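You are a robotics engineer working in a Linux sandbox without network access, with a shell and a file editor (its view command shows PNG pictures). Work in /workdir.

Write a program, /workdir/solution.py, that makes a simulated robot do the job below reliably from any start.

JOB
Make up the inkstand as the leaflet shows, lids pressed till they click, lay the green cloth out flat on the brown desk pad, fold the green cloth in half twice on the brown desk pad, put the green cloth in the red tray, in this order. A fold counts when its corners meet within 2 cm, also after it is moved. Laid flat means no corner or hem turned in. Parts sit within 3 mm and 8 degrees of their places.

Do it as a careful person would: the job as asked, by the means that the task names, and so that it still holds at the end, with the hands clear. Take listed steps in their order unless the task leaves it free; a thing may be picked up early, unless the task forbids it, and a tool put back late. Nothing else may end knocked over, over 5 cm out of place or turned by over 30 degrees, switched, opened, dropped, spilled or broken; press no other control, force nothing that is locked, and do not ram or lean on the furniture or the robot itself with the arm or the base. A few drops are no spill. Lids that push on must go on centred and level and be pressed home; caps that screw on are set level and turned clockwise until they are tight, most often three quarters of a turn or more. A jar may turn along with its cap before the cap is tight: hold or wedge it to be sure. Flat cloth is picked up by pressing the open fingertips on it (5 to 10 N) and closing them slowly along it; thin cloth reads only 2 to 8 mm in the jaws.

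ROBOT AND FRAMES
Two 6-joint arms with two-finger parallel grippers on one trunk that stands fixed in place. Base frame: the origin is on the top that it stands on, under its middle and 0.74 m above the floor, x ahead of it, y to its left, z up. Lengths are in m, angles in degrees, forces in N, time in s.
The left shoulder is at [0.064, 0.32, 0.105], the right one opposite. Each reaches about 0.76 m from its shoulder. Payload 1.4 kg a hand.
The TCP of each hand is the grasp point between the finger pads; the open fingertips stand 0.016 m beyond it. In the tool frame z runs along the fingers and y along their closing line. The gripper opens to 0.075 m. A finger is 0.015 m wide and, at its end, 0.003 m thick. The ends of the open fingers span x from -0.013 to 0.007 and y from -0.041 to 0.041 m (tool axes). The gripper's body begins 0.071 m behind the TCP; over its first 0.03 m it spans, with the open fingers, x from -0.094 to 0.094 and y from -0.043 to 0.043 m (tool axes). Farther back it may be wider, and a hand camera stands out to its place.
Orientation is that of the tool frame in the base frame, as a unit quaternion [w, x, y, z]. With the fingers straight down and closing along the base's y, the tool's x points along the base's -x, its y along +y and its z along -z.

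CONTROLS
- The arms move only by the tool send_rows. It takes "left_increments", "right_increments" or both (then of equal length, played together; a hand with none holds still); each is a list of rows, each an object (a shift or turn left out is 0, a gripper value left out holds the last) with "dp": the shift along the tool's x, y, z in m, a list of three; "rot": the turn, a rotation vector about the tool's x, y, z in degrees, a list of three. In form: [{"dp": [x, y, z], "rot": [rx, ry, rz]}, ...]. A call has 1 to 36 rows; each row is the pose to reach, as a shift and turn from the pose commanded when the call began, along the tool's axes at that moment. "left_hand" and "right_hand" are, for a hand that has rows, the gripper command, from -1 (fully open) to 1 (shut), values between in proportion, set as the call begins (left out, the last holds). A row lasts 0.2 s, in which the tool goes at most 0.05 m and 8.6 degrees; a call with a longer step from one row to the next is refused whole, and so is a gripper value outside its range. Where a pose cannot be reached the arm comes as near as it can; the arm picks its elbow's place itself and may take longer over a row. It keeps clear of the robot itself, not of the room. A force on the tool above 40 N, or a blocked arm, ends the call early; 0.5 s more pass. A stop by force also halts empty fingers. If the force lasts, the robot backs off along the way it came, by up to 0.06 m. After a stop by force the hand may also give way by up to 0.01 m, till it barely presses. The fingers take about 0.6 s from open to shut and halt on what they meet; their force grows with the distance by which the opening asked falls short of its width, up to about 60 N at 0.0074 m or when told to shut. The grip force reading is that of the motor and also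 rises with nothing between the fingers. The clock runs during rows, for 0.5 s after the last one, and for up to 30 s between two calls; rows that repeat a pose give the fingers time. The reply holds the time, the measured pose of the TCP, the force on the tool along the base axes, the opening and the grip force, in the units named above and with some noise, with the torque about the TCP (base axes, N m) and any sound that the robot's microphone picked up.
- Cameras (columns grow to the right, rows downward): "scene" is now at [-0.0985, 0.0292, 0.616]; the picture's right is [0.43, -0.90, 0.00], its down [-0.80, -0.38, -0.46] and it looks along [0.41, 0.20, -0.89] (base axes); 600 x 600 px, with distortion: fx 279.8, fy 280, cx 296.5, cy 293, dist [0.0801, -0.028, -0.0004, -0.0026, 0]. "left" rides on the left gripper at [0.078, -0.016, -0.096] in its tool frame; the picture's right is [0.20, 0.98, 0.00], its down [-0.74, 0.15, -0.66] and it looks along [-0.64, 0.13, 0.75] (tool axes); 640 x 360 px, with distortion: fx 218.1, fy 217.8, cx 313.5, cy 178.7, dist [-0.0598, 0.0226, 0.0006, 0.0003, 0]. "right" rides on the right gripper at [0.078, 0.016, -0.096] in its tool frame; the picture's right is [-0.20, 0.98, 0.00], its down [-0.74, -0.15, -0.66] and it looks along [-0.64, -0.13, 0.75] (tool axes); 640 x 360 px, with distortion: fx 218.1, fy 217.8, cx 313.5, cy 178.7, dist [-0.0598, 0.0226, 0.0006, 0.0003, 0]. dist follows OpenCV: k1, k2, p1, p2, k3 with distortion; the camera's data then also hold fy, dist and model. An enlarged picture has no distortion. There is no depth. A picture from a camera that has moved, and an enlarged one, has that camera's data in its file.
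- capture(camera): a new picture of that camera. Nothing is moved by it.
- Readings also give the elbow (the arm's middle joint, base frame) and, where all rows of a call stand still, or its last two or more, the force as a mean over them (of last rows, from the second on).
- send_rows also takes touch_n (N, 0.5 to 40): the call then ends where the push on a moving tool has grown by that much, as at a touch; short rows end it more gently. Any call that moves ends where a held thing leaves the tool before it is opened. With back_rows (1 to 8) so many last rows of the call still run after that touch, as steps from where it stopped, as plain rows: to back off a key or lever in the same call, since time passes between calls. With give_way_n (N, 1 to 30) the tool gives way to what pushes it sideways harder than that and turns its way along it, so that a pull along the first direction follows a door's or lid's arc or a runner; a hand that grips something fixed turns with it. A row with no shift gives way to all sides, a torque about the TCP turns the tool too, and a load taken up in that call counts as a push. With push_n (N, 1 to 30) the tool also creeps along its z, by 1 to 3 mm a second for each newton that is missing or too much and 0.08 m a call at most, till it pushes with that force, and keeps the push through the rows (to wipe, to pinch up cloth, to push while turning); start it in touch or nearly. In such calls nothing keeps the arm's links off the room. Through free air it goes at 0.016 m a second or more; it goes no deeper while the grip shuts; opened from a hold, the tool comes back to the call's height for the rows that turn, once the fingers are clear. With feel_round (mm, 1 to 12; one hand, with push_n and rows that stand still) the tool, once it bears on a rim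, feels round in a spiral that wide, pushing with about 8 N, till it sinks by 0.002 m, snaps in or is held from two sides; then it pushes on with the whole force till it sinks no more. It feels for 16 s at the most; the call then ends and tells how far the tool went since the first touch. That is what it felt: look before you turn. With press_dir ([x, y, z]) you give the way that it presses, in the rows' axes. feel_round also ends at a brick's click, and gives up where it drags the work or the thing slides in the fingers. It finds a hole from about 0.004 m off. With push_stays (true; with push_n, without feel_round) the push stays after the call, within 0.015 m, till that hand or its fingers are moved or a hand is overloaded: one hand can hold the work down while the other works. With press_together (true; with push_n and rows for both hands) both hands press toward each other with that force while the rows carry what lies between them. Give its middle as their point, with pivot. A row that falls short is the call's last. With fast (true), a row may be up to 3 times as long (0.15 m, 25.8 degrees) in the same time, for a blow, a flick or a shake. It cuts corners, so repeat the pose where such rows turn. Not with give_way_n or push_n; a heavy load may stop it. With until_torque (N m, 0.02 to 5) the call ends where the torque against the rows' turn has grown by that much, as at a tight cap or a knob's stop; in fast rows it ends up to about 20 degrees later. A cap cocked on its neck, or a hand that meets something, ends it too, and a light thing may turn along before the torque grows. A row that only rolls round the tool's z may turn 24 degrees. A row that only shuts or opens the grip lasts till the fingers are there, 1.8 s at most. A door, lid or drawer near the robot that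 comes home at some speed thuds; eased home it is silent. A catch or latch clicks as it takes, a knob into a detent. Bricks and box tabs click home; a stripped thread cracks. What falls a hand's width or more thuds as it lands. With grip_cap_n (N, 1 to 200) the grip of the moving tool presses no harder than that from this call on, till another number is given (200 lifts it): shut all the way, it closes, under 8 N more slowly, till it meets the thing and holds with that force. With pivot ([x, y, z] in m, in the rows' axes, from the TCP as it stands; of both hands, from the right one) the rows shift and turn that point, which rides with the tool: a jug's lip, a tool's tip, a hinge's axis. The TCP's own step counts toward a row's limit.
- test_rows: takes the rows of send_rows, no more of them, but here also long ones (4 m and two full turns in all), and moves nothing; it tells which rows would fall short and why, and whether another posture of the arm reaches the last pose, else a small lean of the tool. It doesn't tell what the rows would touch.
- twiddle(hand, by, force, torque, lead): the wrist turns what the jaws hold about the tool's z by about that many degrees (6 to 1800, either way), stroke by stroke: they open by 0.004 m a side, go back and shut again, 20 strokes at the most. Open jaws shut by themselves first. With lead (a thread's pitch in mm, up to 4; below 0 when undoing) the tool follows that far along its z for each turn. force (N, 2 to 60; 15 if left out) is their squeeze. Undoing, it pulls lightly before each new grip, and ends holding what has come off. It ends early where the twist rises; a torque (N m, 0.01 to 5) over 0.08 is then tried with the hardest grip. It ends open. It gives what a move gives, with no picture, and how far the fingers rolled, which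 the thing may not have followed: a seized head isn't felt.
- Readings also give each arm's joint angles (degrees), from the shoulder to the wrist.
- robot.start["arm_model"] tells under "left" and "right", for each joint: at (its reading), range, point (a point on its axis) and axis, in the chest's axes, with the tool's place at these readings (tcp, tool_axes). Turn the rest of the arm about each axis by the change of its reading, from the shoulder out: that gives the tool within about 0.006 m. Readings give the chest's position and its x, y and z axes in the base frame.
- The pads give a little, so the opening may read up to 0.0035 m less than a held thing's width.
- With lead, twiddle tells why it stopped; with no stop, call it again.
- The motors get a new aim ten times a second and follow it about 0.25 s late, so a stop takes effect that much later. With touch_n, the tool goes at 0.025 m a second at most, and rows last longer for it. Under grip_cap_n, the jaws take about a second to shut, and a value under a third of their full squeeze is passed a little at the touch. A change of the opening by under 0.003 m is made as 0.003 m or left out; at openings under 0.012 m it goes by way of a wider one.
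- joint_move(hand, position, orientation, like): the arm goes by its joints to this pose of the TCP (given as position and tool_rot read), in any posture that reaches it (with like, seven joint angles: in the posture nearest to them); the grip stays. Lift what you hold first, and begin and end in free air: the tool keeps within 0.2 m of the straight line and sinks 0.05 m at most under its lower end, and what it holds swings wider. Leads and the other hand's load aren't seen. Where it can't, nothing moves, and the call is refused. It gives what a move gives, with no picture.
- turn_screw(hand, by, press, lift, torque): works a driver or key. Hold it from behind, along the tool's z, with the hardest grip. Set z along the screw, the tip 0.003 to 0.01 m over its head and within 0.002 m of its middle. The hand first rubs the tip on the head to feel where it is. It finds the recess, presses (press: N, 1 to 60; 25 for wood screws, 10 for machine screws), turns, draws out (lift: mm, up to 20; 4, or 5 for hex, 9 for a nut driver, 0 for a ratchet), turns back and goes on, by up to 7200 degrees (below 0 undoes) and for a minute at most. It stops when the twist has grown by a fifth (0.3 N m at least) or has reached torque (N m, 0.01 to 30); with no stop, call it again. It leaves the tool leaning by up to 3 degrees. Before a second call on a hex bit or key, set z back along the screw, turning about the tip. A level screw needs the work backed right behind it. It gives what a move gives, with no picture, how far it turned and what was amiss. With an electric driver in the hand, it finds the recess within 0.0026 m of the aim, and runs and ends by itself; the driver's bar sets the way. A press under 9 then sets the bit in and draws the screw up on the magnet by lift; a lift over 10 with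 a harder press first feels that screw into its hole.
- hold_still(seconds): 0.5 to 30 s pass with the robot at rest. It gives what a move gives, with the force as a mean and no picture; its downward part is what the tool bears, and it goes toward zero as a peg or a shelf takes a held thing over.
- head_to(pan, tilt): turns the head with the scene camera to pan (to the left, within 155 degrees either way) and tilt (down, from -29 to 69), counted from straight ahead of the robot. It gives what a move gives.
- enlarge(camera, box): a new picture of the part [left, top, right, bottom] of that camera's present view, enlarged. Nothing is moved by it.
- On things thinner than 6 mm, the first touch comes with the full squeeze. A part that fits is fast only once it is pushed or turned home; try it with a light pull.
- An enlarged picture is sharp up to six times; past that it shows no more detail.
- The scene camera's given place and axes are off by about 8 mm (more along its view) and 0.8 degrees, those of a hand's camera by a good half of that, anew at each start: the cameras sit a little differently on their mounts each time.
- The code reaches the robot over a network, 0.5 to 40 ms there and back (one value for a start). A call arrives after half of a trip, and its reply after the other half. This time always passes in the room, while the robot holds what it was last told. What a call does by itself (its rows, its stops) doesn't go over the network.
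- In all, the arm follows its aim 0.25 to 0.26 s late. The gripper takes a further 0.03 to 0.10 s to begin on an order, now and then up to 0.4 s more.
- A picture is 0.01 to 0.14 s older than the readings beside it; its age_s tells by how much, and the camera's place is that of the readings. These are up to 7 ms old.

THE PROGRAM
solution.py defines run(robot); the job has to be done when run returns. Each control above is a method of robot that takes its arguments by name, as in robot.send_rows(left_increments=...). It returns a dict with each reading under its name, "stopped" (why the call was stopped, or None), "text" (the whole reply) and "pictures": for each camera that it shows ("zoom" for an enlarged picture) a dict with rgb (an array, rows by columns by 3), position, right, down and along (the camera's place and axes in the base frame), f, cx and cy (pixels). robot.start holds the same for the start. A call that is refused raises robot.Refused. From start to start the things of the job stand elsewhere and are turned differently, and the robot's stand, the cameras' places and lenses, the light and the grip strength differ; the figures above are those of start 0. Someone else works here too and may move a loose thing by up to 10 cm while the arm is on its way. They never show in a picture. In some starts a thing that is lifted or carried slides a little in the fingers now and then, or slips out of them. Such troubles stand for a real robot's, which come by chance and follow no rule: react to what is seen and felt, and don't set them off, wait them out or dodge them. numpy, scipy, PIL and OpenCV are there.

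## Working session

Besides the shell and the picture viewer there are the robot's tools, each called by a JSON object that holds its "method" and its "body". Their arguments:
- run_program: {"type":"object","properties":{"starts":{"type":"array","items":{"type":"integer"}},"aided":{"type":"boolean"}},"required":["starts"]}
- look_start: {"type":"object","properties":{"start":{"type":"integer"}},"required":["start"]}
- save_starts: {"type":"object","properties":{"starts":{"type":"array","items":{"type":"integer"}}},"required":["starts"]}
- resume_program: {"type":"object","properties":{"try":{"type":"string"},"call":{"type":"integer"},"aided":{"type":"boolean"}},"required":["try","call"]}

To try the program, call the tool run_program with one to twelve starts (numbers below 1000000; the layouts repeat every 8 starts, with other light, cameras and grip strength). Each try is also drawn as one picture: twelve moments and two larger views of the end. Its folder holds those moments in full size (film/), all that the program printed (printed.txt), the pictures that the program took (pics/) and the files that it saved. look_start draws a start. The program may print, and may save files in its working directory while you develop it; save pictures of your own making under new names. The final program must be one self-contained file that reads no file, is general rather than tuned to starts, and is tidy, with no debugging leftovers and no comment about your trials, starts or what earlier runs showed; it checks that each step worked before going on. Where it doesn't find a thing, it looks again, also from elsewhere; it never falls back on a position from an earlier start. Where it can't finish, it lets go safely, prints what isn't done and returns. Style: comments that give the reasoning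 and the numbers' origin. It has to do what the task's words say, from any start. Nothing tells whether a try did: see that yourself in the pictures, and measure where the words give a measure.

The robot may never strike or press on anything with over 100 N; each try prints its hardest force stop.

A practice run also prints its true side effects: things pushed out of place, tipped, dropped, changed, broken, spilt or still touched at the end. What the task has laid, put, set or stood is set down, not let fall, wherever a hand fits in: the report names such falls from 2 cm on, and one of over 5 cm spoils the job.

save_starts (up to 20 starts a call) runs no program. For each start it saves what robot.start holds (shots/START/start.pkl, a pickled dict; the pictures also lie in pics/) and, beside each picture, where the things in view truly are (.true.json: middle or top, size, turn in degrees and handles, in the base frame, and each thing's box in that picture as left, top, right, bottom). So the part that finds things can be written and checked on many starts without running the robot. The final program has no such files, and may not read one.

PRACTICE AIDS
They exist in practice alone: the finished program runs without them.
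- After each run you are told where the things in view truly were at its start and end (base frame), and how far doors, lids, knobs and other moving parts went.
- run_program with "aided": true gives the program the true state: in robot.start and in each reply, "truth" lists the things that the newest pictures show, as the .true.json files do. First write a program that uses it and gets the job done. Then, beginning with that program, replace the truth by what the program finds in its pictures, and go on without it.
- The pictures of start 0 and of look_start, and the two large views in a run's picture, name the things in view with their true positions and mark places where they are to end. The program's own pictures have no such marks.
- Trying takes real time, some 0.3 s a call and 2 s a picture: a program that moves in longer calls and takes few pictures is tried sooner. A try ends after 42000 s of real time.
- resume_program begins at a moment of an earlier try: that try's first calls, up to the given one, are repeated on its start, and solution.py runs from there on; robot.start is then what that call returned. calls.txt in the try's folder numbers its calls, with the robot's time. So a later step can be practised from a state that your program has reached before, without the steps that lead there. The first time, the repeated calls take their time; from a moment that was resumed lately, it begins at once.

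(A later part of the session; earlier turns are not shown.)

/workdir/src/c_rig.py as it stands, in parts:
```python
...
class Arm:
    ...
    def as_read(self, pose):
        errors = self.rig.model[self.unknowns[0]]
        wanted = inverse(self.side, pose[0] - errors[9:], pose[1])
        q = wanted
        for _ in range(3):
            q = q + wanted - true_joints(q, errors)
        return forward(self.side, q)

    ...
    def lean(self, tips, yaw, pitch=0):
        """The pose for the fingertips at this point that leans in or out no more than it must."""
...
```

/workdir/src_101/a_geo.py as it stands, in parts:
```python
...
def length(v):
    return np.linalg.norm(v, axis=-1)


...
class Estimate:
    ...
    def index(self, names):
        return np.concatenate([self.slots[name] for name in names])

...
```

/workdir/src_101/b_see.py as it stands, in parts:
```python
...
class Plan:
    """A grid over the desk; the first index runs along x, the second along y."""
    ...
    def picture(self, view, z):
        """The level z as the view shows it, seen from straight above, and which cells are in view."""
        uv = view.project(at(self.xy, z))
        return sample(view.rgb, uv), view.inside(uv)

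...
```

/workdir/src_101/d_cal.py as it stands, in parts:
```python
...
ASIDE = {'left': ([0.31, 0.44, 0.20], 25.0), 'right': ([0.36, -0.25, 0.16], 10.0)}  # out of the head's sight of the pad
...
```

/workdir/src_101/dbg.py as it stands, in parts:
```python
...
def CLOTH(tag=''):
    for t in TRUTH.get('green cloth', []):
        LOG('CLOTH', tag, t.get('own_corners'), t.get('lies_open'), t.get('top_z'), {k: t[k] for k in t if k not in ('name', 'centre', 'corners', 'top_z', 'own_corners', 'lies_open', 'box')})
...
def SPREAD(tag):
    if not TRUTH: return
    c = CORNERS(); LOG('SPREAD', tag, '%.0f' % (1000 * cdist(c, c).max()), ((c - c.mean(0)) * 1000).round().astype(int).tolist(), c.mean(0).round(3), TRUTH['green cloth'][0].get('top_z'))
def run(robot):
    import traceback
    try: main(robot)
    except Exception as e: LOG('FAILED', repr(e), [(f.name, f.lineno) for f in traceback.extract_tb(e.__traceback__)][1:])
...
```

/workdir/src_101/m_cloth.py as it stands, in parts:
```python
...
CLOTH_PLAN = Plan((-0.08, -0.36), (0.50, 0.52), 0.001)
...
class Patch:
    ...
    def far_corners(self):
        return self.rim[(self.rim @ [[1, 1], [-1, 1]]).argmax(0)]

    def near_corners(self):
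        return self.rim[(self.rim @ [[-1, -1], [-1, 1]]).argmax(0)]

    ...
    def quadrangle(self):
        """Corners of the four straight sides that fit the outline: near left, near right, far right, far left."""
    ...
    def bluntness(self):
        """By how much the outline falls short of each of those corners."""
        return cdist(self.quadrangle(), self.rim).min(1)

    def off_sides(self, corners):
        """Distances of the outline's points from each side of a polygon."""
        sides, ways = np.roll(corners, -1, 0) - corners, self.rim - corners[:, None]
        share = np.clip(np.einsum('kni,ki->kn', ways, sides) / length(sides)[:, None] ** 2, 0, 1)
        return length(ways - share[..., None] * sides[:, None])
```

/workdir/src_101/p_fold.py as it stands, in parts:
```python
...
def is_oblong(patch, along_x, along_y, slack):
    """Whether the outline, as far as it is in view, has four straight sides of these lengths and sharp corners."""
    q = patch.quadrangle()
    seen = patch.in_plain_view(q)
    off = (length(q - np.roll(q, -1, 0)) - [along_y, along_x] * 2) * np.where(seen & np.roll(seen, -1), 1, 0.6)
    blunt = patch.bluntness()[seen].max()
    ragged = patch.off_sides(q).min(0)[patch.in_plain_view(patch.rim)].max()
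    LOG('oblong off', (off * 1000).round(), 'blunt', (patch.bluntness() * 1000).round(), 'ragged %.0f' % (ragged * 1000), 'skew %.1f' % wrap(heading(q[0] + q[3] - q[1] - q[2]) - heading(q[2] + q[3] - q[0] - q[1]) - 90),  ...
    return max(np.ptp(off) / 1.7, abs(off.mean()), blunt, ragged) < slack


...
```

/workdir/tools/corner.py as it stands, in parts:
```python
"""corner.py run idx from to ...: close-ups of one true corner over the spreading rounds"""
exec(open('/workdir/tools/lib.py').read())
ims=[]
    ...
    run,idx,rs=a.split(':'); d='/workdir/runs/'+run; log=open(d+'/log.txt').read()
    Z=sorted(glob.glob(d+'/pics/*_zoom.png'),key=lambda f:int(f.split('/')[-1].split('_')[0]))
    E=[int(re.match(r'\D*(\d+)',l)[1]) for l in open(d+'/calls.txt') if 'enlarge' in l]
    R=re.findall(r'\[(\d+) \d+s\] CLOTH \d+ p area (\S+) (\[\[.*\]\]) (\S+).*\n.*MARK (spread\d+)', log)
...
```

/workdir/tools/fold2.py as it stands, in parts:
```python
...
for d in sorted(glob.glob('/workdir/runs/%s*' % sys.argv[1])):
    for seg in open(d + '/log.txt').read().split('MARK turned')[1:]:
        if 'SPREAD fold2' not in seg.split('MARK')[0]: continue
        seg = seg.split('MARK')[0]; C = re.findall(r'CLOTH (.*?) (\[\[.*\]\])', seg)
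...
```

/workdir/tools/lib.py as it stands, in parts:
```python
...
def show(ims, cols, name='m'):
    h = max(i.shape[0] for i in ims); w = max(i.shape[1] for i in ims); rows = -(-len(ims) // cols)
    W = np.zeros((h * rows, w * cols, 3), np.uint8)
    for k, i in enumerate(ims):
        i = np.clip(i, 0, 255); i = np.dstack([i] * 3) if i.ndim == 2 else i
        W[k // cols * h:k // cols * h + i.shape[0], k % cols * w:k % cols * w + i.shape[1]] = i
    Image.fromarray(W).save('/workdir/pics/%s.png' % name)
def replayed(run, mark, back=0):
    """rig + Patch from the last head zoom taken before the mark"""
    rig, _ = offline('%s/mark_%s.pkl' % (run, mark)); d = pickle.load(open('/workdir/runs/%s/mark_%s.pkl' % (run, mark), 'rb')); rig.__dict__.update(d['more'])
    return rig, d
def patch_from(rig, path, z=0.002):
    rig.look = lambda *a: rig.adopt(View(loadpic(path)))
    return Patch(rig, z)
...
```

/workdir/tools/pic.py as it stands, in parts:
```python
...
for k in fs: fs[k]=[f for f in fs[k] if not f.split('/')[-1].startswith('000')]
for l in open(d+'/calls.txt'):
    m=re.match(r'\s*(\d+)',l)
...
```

```bash
cd /workdir && cat > tools/endset.py <<'E'
exec(open('/workdir/tools/lib.py').read())
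ims=[]
for f in sorted(sum([glob.glob('/workdir/runs/%s*/log.txt'%a) for a in sys.argv[1:]],[])):
    d=f[:-8]; run=d.split('/')[-1]; log=open(f).read()
    Z=sorted(glob.glob(d+'/pics/*_zoom.png'),key=lambda f:int(f.split('/')[-1].split('_')[0]))
    E=[int(re.match(r'\D*(\d+)',l)[1]) for l in open(d+'/calls.txt') if 'enlarge' in l]
    for call,s,c in re.findall(r'\[(\d+) \d+s\] SPREAD end (\d+) \[\[.*\]\] \[(.*?)\]',log):
        try: rig,_=replayed(run,'ink')
        except Exception: continue
        for arm in rig.arms: arm.aim=arm.read=arm.as_read(arm.lean(*ASIDE[arm.side]))
        P=patch_from(rig,Z[E.index(int(call))],0.012); c=np.array(c.split(),float); v=P.view
        corner=P.far_corners()[0]; near=length(CLOTH_PLAN.xy-corner)<0.06
        q=P.quadrangle()
        print(run,s,[(P.creased&near&(P.depth>d)).sum() for d in (0.009,0.012,0.015,0.02)],(length(q-np.roll(q,-1,0))*1000-155).round(),(P.bluntness()*1000).round(),'ragged %.0f'%(P.off_sides(q).min(0).max()*1000))
        plan=Plan(c[:2]-[0.07,0.03],c[:2]+[0.03,0.07],0.0005); im=plan.picture(v,c[2])[0][:200,:200]; im=(255*(im/np.percentile(im[...,1],90)*0.6).clip(0,1)**0.8).astype(np.uint8)[::-1,::-1].copy()
        cv2.putText(im,'%s %s'%(run[:3]+run[-3:],s),(2,12),0,0.45,(255,255,255)); ims.append(im)
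show(ims,9)
E
python3 tools/endset.py 088 095 096 101
```

```text
088_start37 13 [0, 0, 0, 0] [ 1.  7. -4.  1.] [6. 6. 0. 1.] ragged 6
088_start39 11 [4, 0, 0, 0] [ 1. -7. -6.  2.] [ 2. 13.  1.  1.] ragged 10Traceback (most recent call last):
  File "/workdir/tools/endset.py", line 11, in <module>
    P=patch_from(rig,Z[E.index(int(call))],0.012); c=np.array(c.split(),float); v=P.view
  File "<string>", line 29, in patch_from
  File "/workdir/src/m_cloth.py", line 47, in __init__
    mask = cloth_in(rig, self.view, z, self.hidden)
  File "/workdir/src/m_cloth.py", line 32, in cloth_in
    red, green, _ = rig.pad_colour
    ^^^^^^^^^^^^^
TypeError: cannot unpack non-iterable NoneType object
```

View /workdir/pics/m.png

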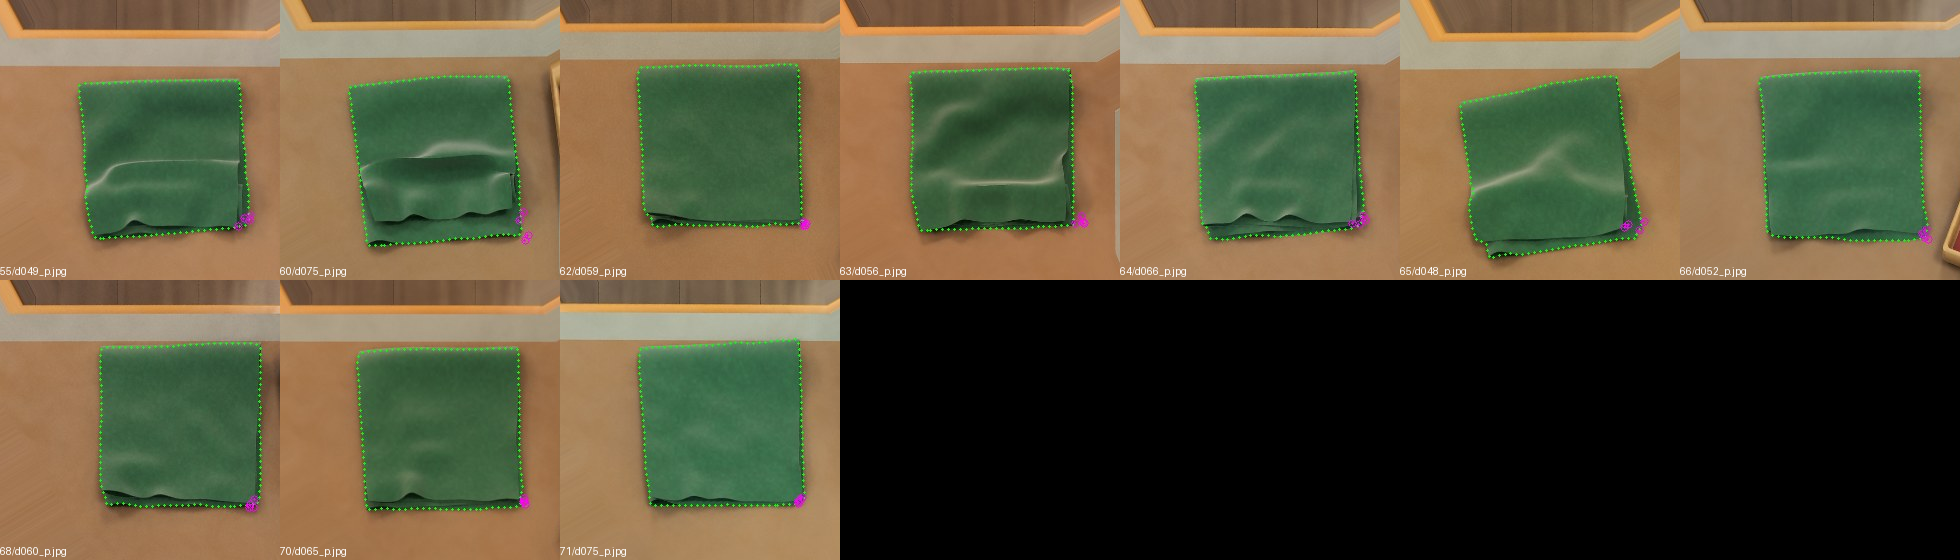

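```bash
cd /workdir && sed -i "s/rig,_=replayed(run,'ink')/rig,_=replayed(run,glob.glob(d+'\/mark_square*')[0].split('mark_')[1][:-4])/" tools/endset.py && python3 tools/endset.py 088 095 096 101
```

```text
088_start37 13 [0, 0, 0, 0] [ 1.  7. -4.  1.] [6. 6. 0. 1.] ragged 6
088_start39 11 [4, 0, 0, 0] [ 1. -7. -6.  2.] [ 2. 13.  1.  1.] ragged 10Traceback (most recent call last):
  File "/workdir/tools/endset.py", line 11, in <module>
    P=patch_from(rig,Z[E.index(int(call))],0.012); c=np.array(c.split(),float); v=P.view
  File "<string>", line 29, in patch_from
  File "/workdir/src/m_cloth.py", line 47, in __init__
    mask = cloth_in(rig, self.view, z, self.hidden)
  File "/workdir/src/m_cloth.py", line 32, in cloth_in
    red, green, _ = rig.pad_colour
    ^^^^^^^^^^^^^
TypeError: cannot unpack non-iterable NoneType object
```

View /workdir/pics/m.png

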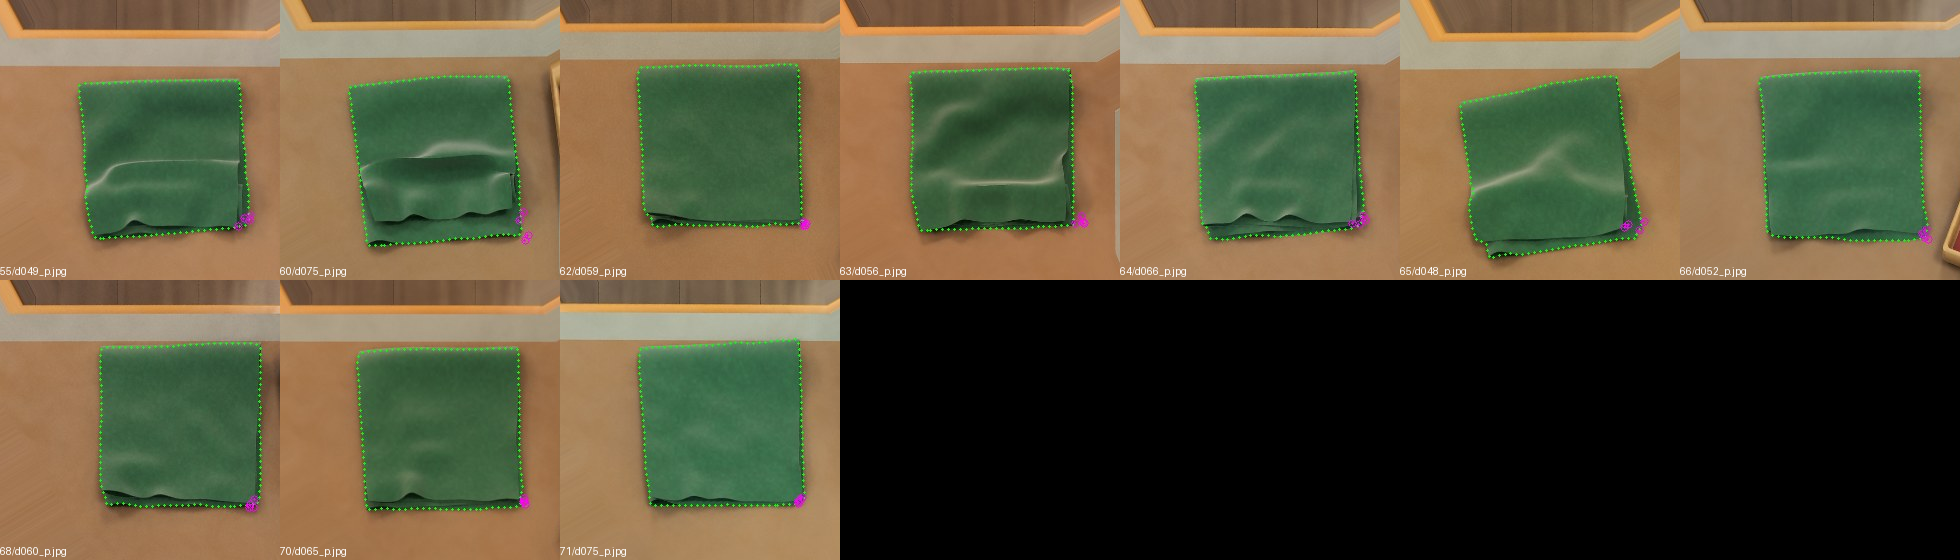

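```bash
cd /workdir && sed -i "s/^        for arm in rig.arms: arm.aim/        if rig.pad_colour is None: rig.pad_colour=np.array([150,105,75.])\n        for arm in rig.arms: arm.aim/" tools/endset.py && python3 tools/endset.py 088 095 096 101
```

```text
088_start37 13 [0, 0, 0, 0] [ 1.  7. -4.  1.] [6. 6. 0. 1.] ragged 6
088_start39 11 [4, 0, 0, 0] [ 1. -7. -6.  2.] [ 2. 13.  1.  1.] ragged 10
088_start41 9 [0, 0, 0, 0] [-0.  7. -4.  2.] [5. 9. 4. 1.] ragged 7
088_start42 26 [0, 0, 0, 0] [ 1. -8. -1. -7.] [4. 4. 9. 1.] ragged 7
088_start43 6 [11, 9, 2, 0] [  0. -10.  -3.  -1.] [5. 6. 3. 0.] ragged 8
088_start44 8 [40, 32, 22, 9] [ 3. -9. -1.  5.] [6. 2. 4. 2.] ragged 5
095_start38 21 [15, 4, 1, 1] [ 4. -7. -8.  0.] [3. 3. 7. 1.] ragged 5
095_start40 15 [10, 5, 5, 5] [  4. -23.   3.  -5.] [5. 1. 8. 1.] ragged 8
095_start45 5 [0, 0, 0, 0] [ 1. -1. -4.  1.] [2. 3. 2. 2.] ragged 6
095_start47 24 [68, 65, 65, 65] [  7. -15. -10.   1.] [4. 3. 4. 1.] ragged 5
096_start38 9 [89, 87, 87, 74] [ -1. -18.   0.  -6.] [2. 2. 2. 1.] ragged 4
096_start47 14 [118, 99, 80, 42] [  4. -12.   4.  -2.] [9. 2. 8. 2.] ragged 7
096_start54 5 [0, 0, 0, 0] [ 1. -9. -3. -3.] [1. 3. 3. 1.] ragged 3
096_start57 8 [0, 0, 0, 0] [ 2. -8. -0. -3.] [5. 1. 3. 1.] ragged 4
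096_start57 6 [80, 68, 59, 42] [ 1. -3.  1. -1.] [6. 3. 2. 2.] ragged 4
096_start58 10 [48, 34, 24, 19] [  2. -27.   4.   0.] [6. 1. 4. 4.] ragged 6
096_start58 10 [44, 22, 15, 3] [  3. -17.   1.  -3.] [3. 2. 2. 1.] ragged 4
096_start59 11 [0, 0, 0, 0] [  0. -11.   1.  -2.] [5. 2. 2. 1.] ragged 8
096_start61 14 [2, 2, 2, 2] [-4.  2. -8. -0.] [ 2. 11.  8.  1.] ragged 9
101_start55 23 [2, 0, 0, 0] [ -7.   4.  -3. -11.] [2. 2. 0. 1.] ragged 9
101_start62 6 [0, 0, 0, 0] [ -2.  -0.   1. -11.] [1. 4. 2. 1.] ragged 3
101_start64 14 [7, 7, 7, 7] [-2. -9.  2. -6.] [5. 3. 1. 1.] ragged 5
101_start66 8 [38, 33, 26, 3] [  2. -22.   3.  -1.] [6. 4. 4. 3.] ragged 10
101_start68 7 [353, 330, 291, 220] [-1. -9.  2. -5.] [5. 3. 2. 4.] ragged 7
101_start70 6 [0, 0, 0, 0] [-0. -2. -4.  4.] [3. 2. 1. 1.] ragged 2
101_start71 14 [225, 196, 147, 92] [  2. -22.   3.  -7.] [6. 4. 9. 1.] ragged 8
```

View /workdir/pics/m.png

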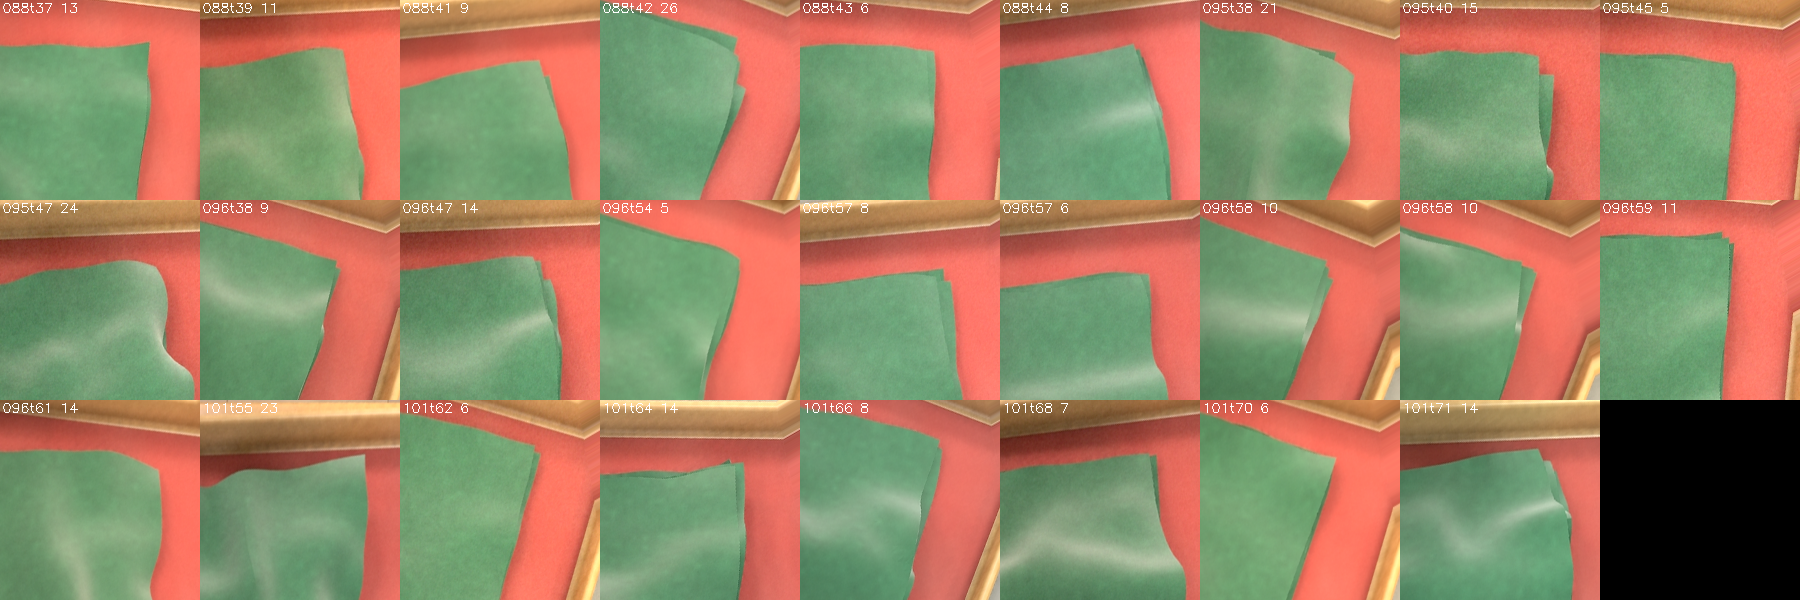

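```bash
cd /workdir && cat > tools/pleatset.py <<'E'
exec(open('/workdir/tools/lib.py').read())
ims=[]
for f in sorted(sum([glob.glob('/workdir/runs/%s*/log.txt'%a) for a in sys.argv[1:]],[])):
    d=f[:-8]; run=d.split('/')[-1]; log=open(f).read()
    Z=sorted(glob.glob(d+'/pics/*_zoom.png'),key=lambda f:int(f.split('/')[-1].split('_')[0]))
    E=[int(re.match(r'\D*(\d+)',l)[1]) for l in open(d+'/calls.txt') if 'enlarge' in l]
    S=re.findall(r'\[(\d+) \d+s\] SPREAD (\w+) (\d+) (\[\[.*\]\]) \[(.*?)\]',log)
    for (call,tag,s,cs,c),nx in zip(S,S[1:]+[None]):
        if tag!='fold2': continue
        rig,_=replayed(run,glob.glob(d+'/mark_turned*')[0].split('mark_')[1][:-4])
        for arm in rig.arms: arm.aim=arm.read=arm.as_read(arm.lean(*ASIDE[arm.side]))
        P=patch_from(rig,Z[E.index(int(call))]); v=P.view; cs=np.array(eval(cs))
        near=length(CLOTH_PLAN.xy-P.near_corners()[0])<0.06; e=nx[2] if nx and nx[1]=='end' else '-'
        print(run,s,'h%.0f'%cdist(cs[:,:2],cs[:,:2]).max(),'->',e,(P.creased&near&(P.depth>0.012)).sum(),[(P.creased&(P.depth>d)).sum() for d in (0.012,0.02)])
        plan=Plan(P.middle-0.1,P.middle+0.1,0.001); im=plan.picture(v,0.002)[0][:200,:200]; im=(255*(im/np.percentile(im[...,1],50)*0.45).clip(0,1)**0.8).astype(np.uint8)[::-1,::-1].copy()
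        cv2.putText(im,'%s %s>%s'%(run[:3]+run[-3:],s,e),(2,12),0,0.45,(255,255,255)); ims.append(im)
show(ims,9)
E
python3 tools/pleatset.py 088 095 096 101
```

```text
088_start37 13 h7 -> 13 0 [27, 0]
088_start39 11 h8 -> 11 116 [132, 92]
088_start41 8 h8 -> 9 0 [45, 22]
088_start42 23 h23 -> 26 0 [1, 1]
088_start43 7 h6 -> 6 3 [119, 106]
088_start44 5 h4 -> 8 6 [358, 33]
088_start45 32 h23 -> - 906 [3219, 1990]
088_start47 24 h25 -> - 646 [2366, 1290]
095_start38 11 h10 -> 21 341 [796, 659]
095_start40 19 h10 -> 15 4 [624, 514]
095_start42 24 h23 -> - 0 [108, 6]
095_start45 5 h4 -> 5 9 [504, 71]
095_start47 21 h17 -> 24 74 [865, 772]
095_start51 30 h30 -> - 28 [104, 14]
095_start52 74 h74 -> - 117 [736, 86]
096_start38 16 h11 -> 9 0 [339, 97]
096_start47 19 h20 -> - 254 [886, 113]
096_start47 10 h10 -> 14 1 [8, 1]
096_start51 12 h12 -> - 175 [2326, 1588]
096_start54 10 h9 -> 5 77 [260, 24]
096_start54 26 h26 -> - 554 [1554, 972]
096_start56 17 h16 -> - 332 [1371, 405]
096_start57 13 h14 -> 8 1 [794, 348]
096_start57 10 h7 -> 6 0 [23, 2]
096_start58 14 h13 -> 10 1 [91, 89]
096_start58 14 h11 -> 10 0 [39, 14]
096_start59 10 h9 -> 11 0 [153, 74]
096_start61 11 h11 -> 14 78 [2405, 2217]
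101_start55 17 h16 -> 23 29 [1547, 1145]
101_start60 31 h28 -> - 759 [4755, 3503]
101_start62 5 h4 -> 6 0 [40, 3]
101_start63 13 h9 -> - 379 [2563, 2310]
101_start64 17 h12 -> 14 88 [1077, 422]
101_start65 24 h20 -> - 157 [1286, 715]
101_start66 10 h10 -> 8 49 [236, 144]
101_start68 12 h10 -> 7 0 [271, 109]
101_start70 9 h6 -> 6 11 [222, 48]
101_start71 7 h7 -> 14 0 [8, 0]
```

View /workdir/pics/m.png

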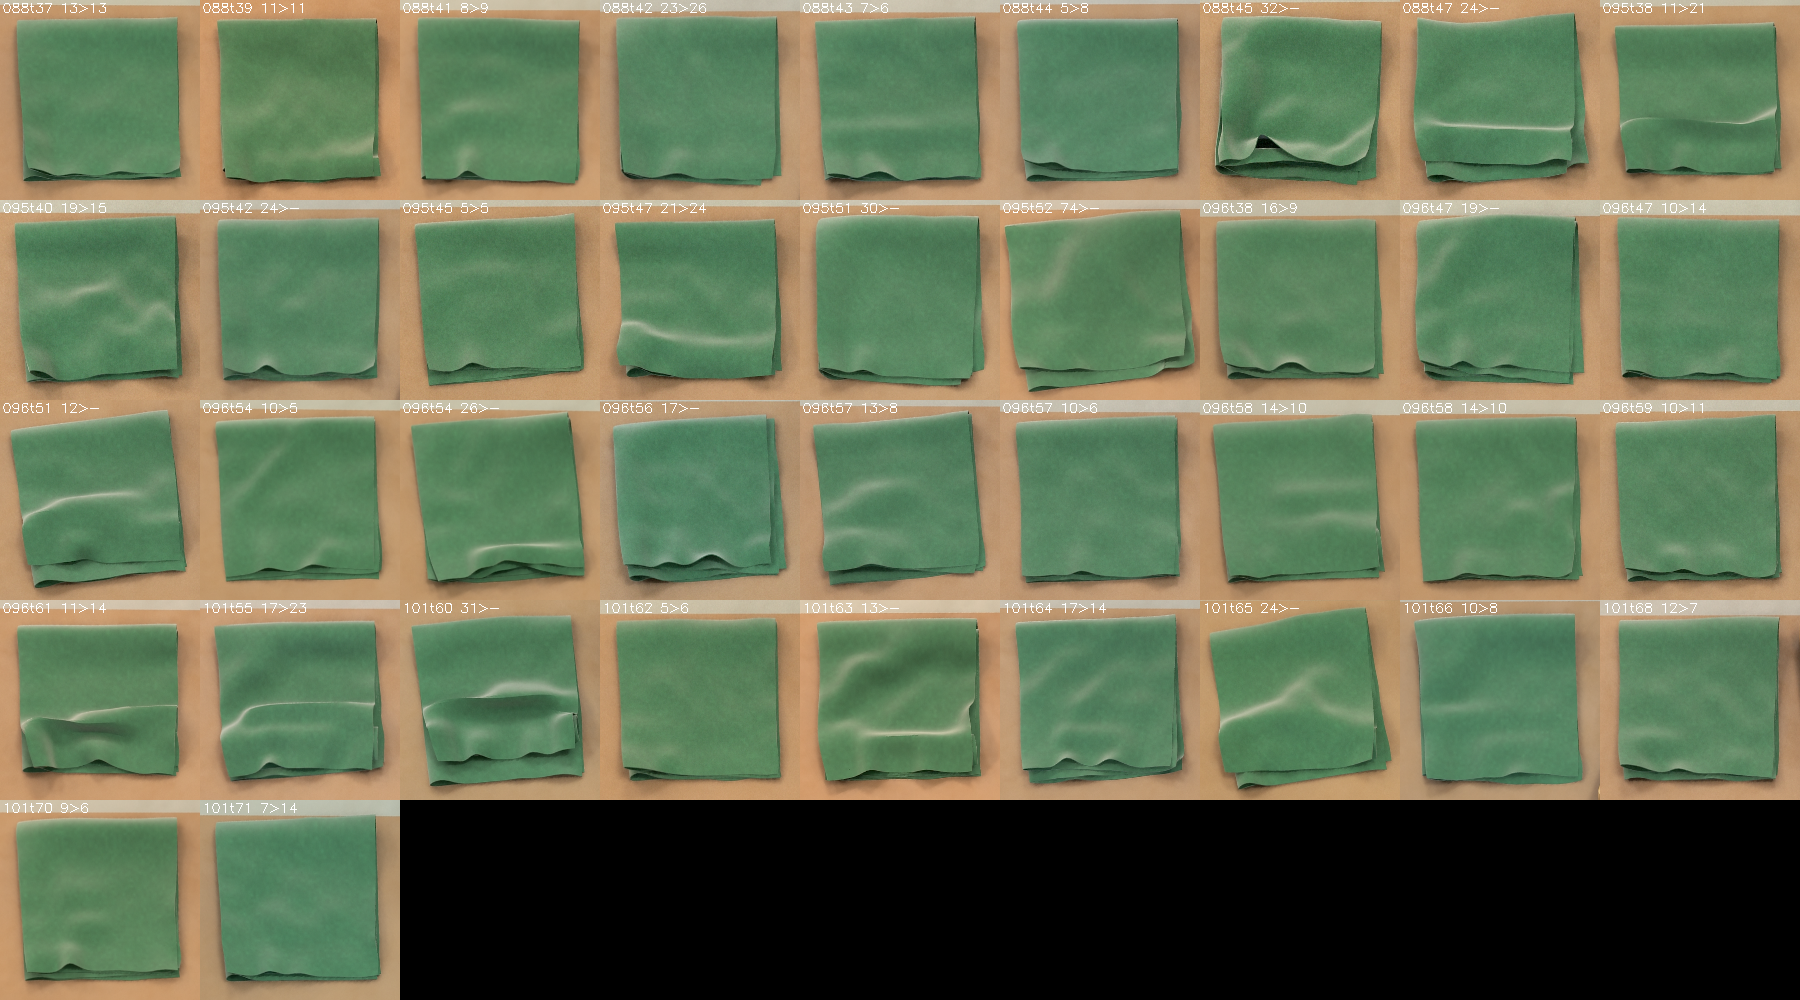

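```bash
cd /workdir && cat > tools/f2seq.py <<'E'
exec(open('/workdir/tools/lib.py').read())
ims=[]
for run in sys.argv[1:]:
    d='/workdir/runs/'+run; log=open(d+'/log.txt').read()
    Z=sorted(glob.glob(d+'/pics/*_zoom.png'),key=lambda f:int(f.split('/')[-1].split('_')[0]))
    E=[int(re.match(r'\D*(\d+)',l)[1]) for l in open(d+'/calls.txt') if 'enlarge' in l]
    seg=[s for s in log.split('MARK turned')[1:] if 'SPREAD fold2' in s.split('MARK')[0]][0].split('MARK')[0]
    C=re.findall(r'\[(\d+) \d+s\] CLOTH (.*?) \[\[',seg)
    row=[]
    for call,tag in C:
        if int(call) in E:
            im=np.array(Image.open(Z[E.index(int(call))]).convert('RGB').resize((300,300))).astype(float); im=(255*(im/255)**0.7*1.1).clip(0,255).astype(np.uint8)
            cv2.putText(im,run[-2:]+' '+tag[:12],(2,12),0,0.45,(255,255,255)); row.append(im)
    ims+=row[:1]+row[-5:]
show(ims,6)
E
python3 tools/f2seq.py 101_start55 101_start60 101_start63 101_start62 101_start71
```

```text
(no output)
```

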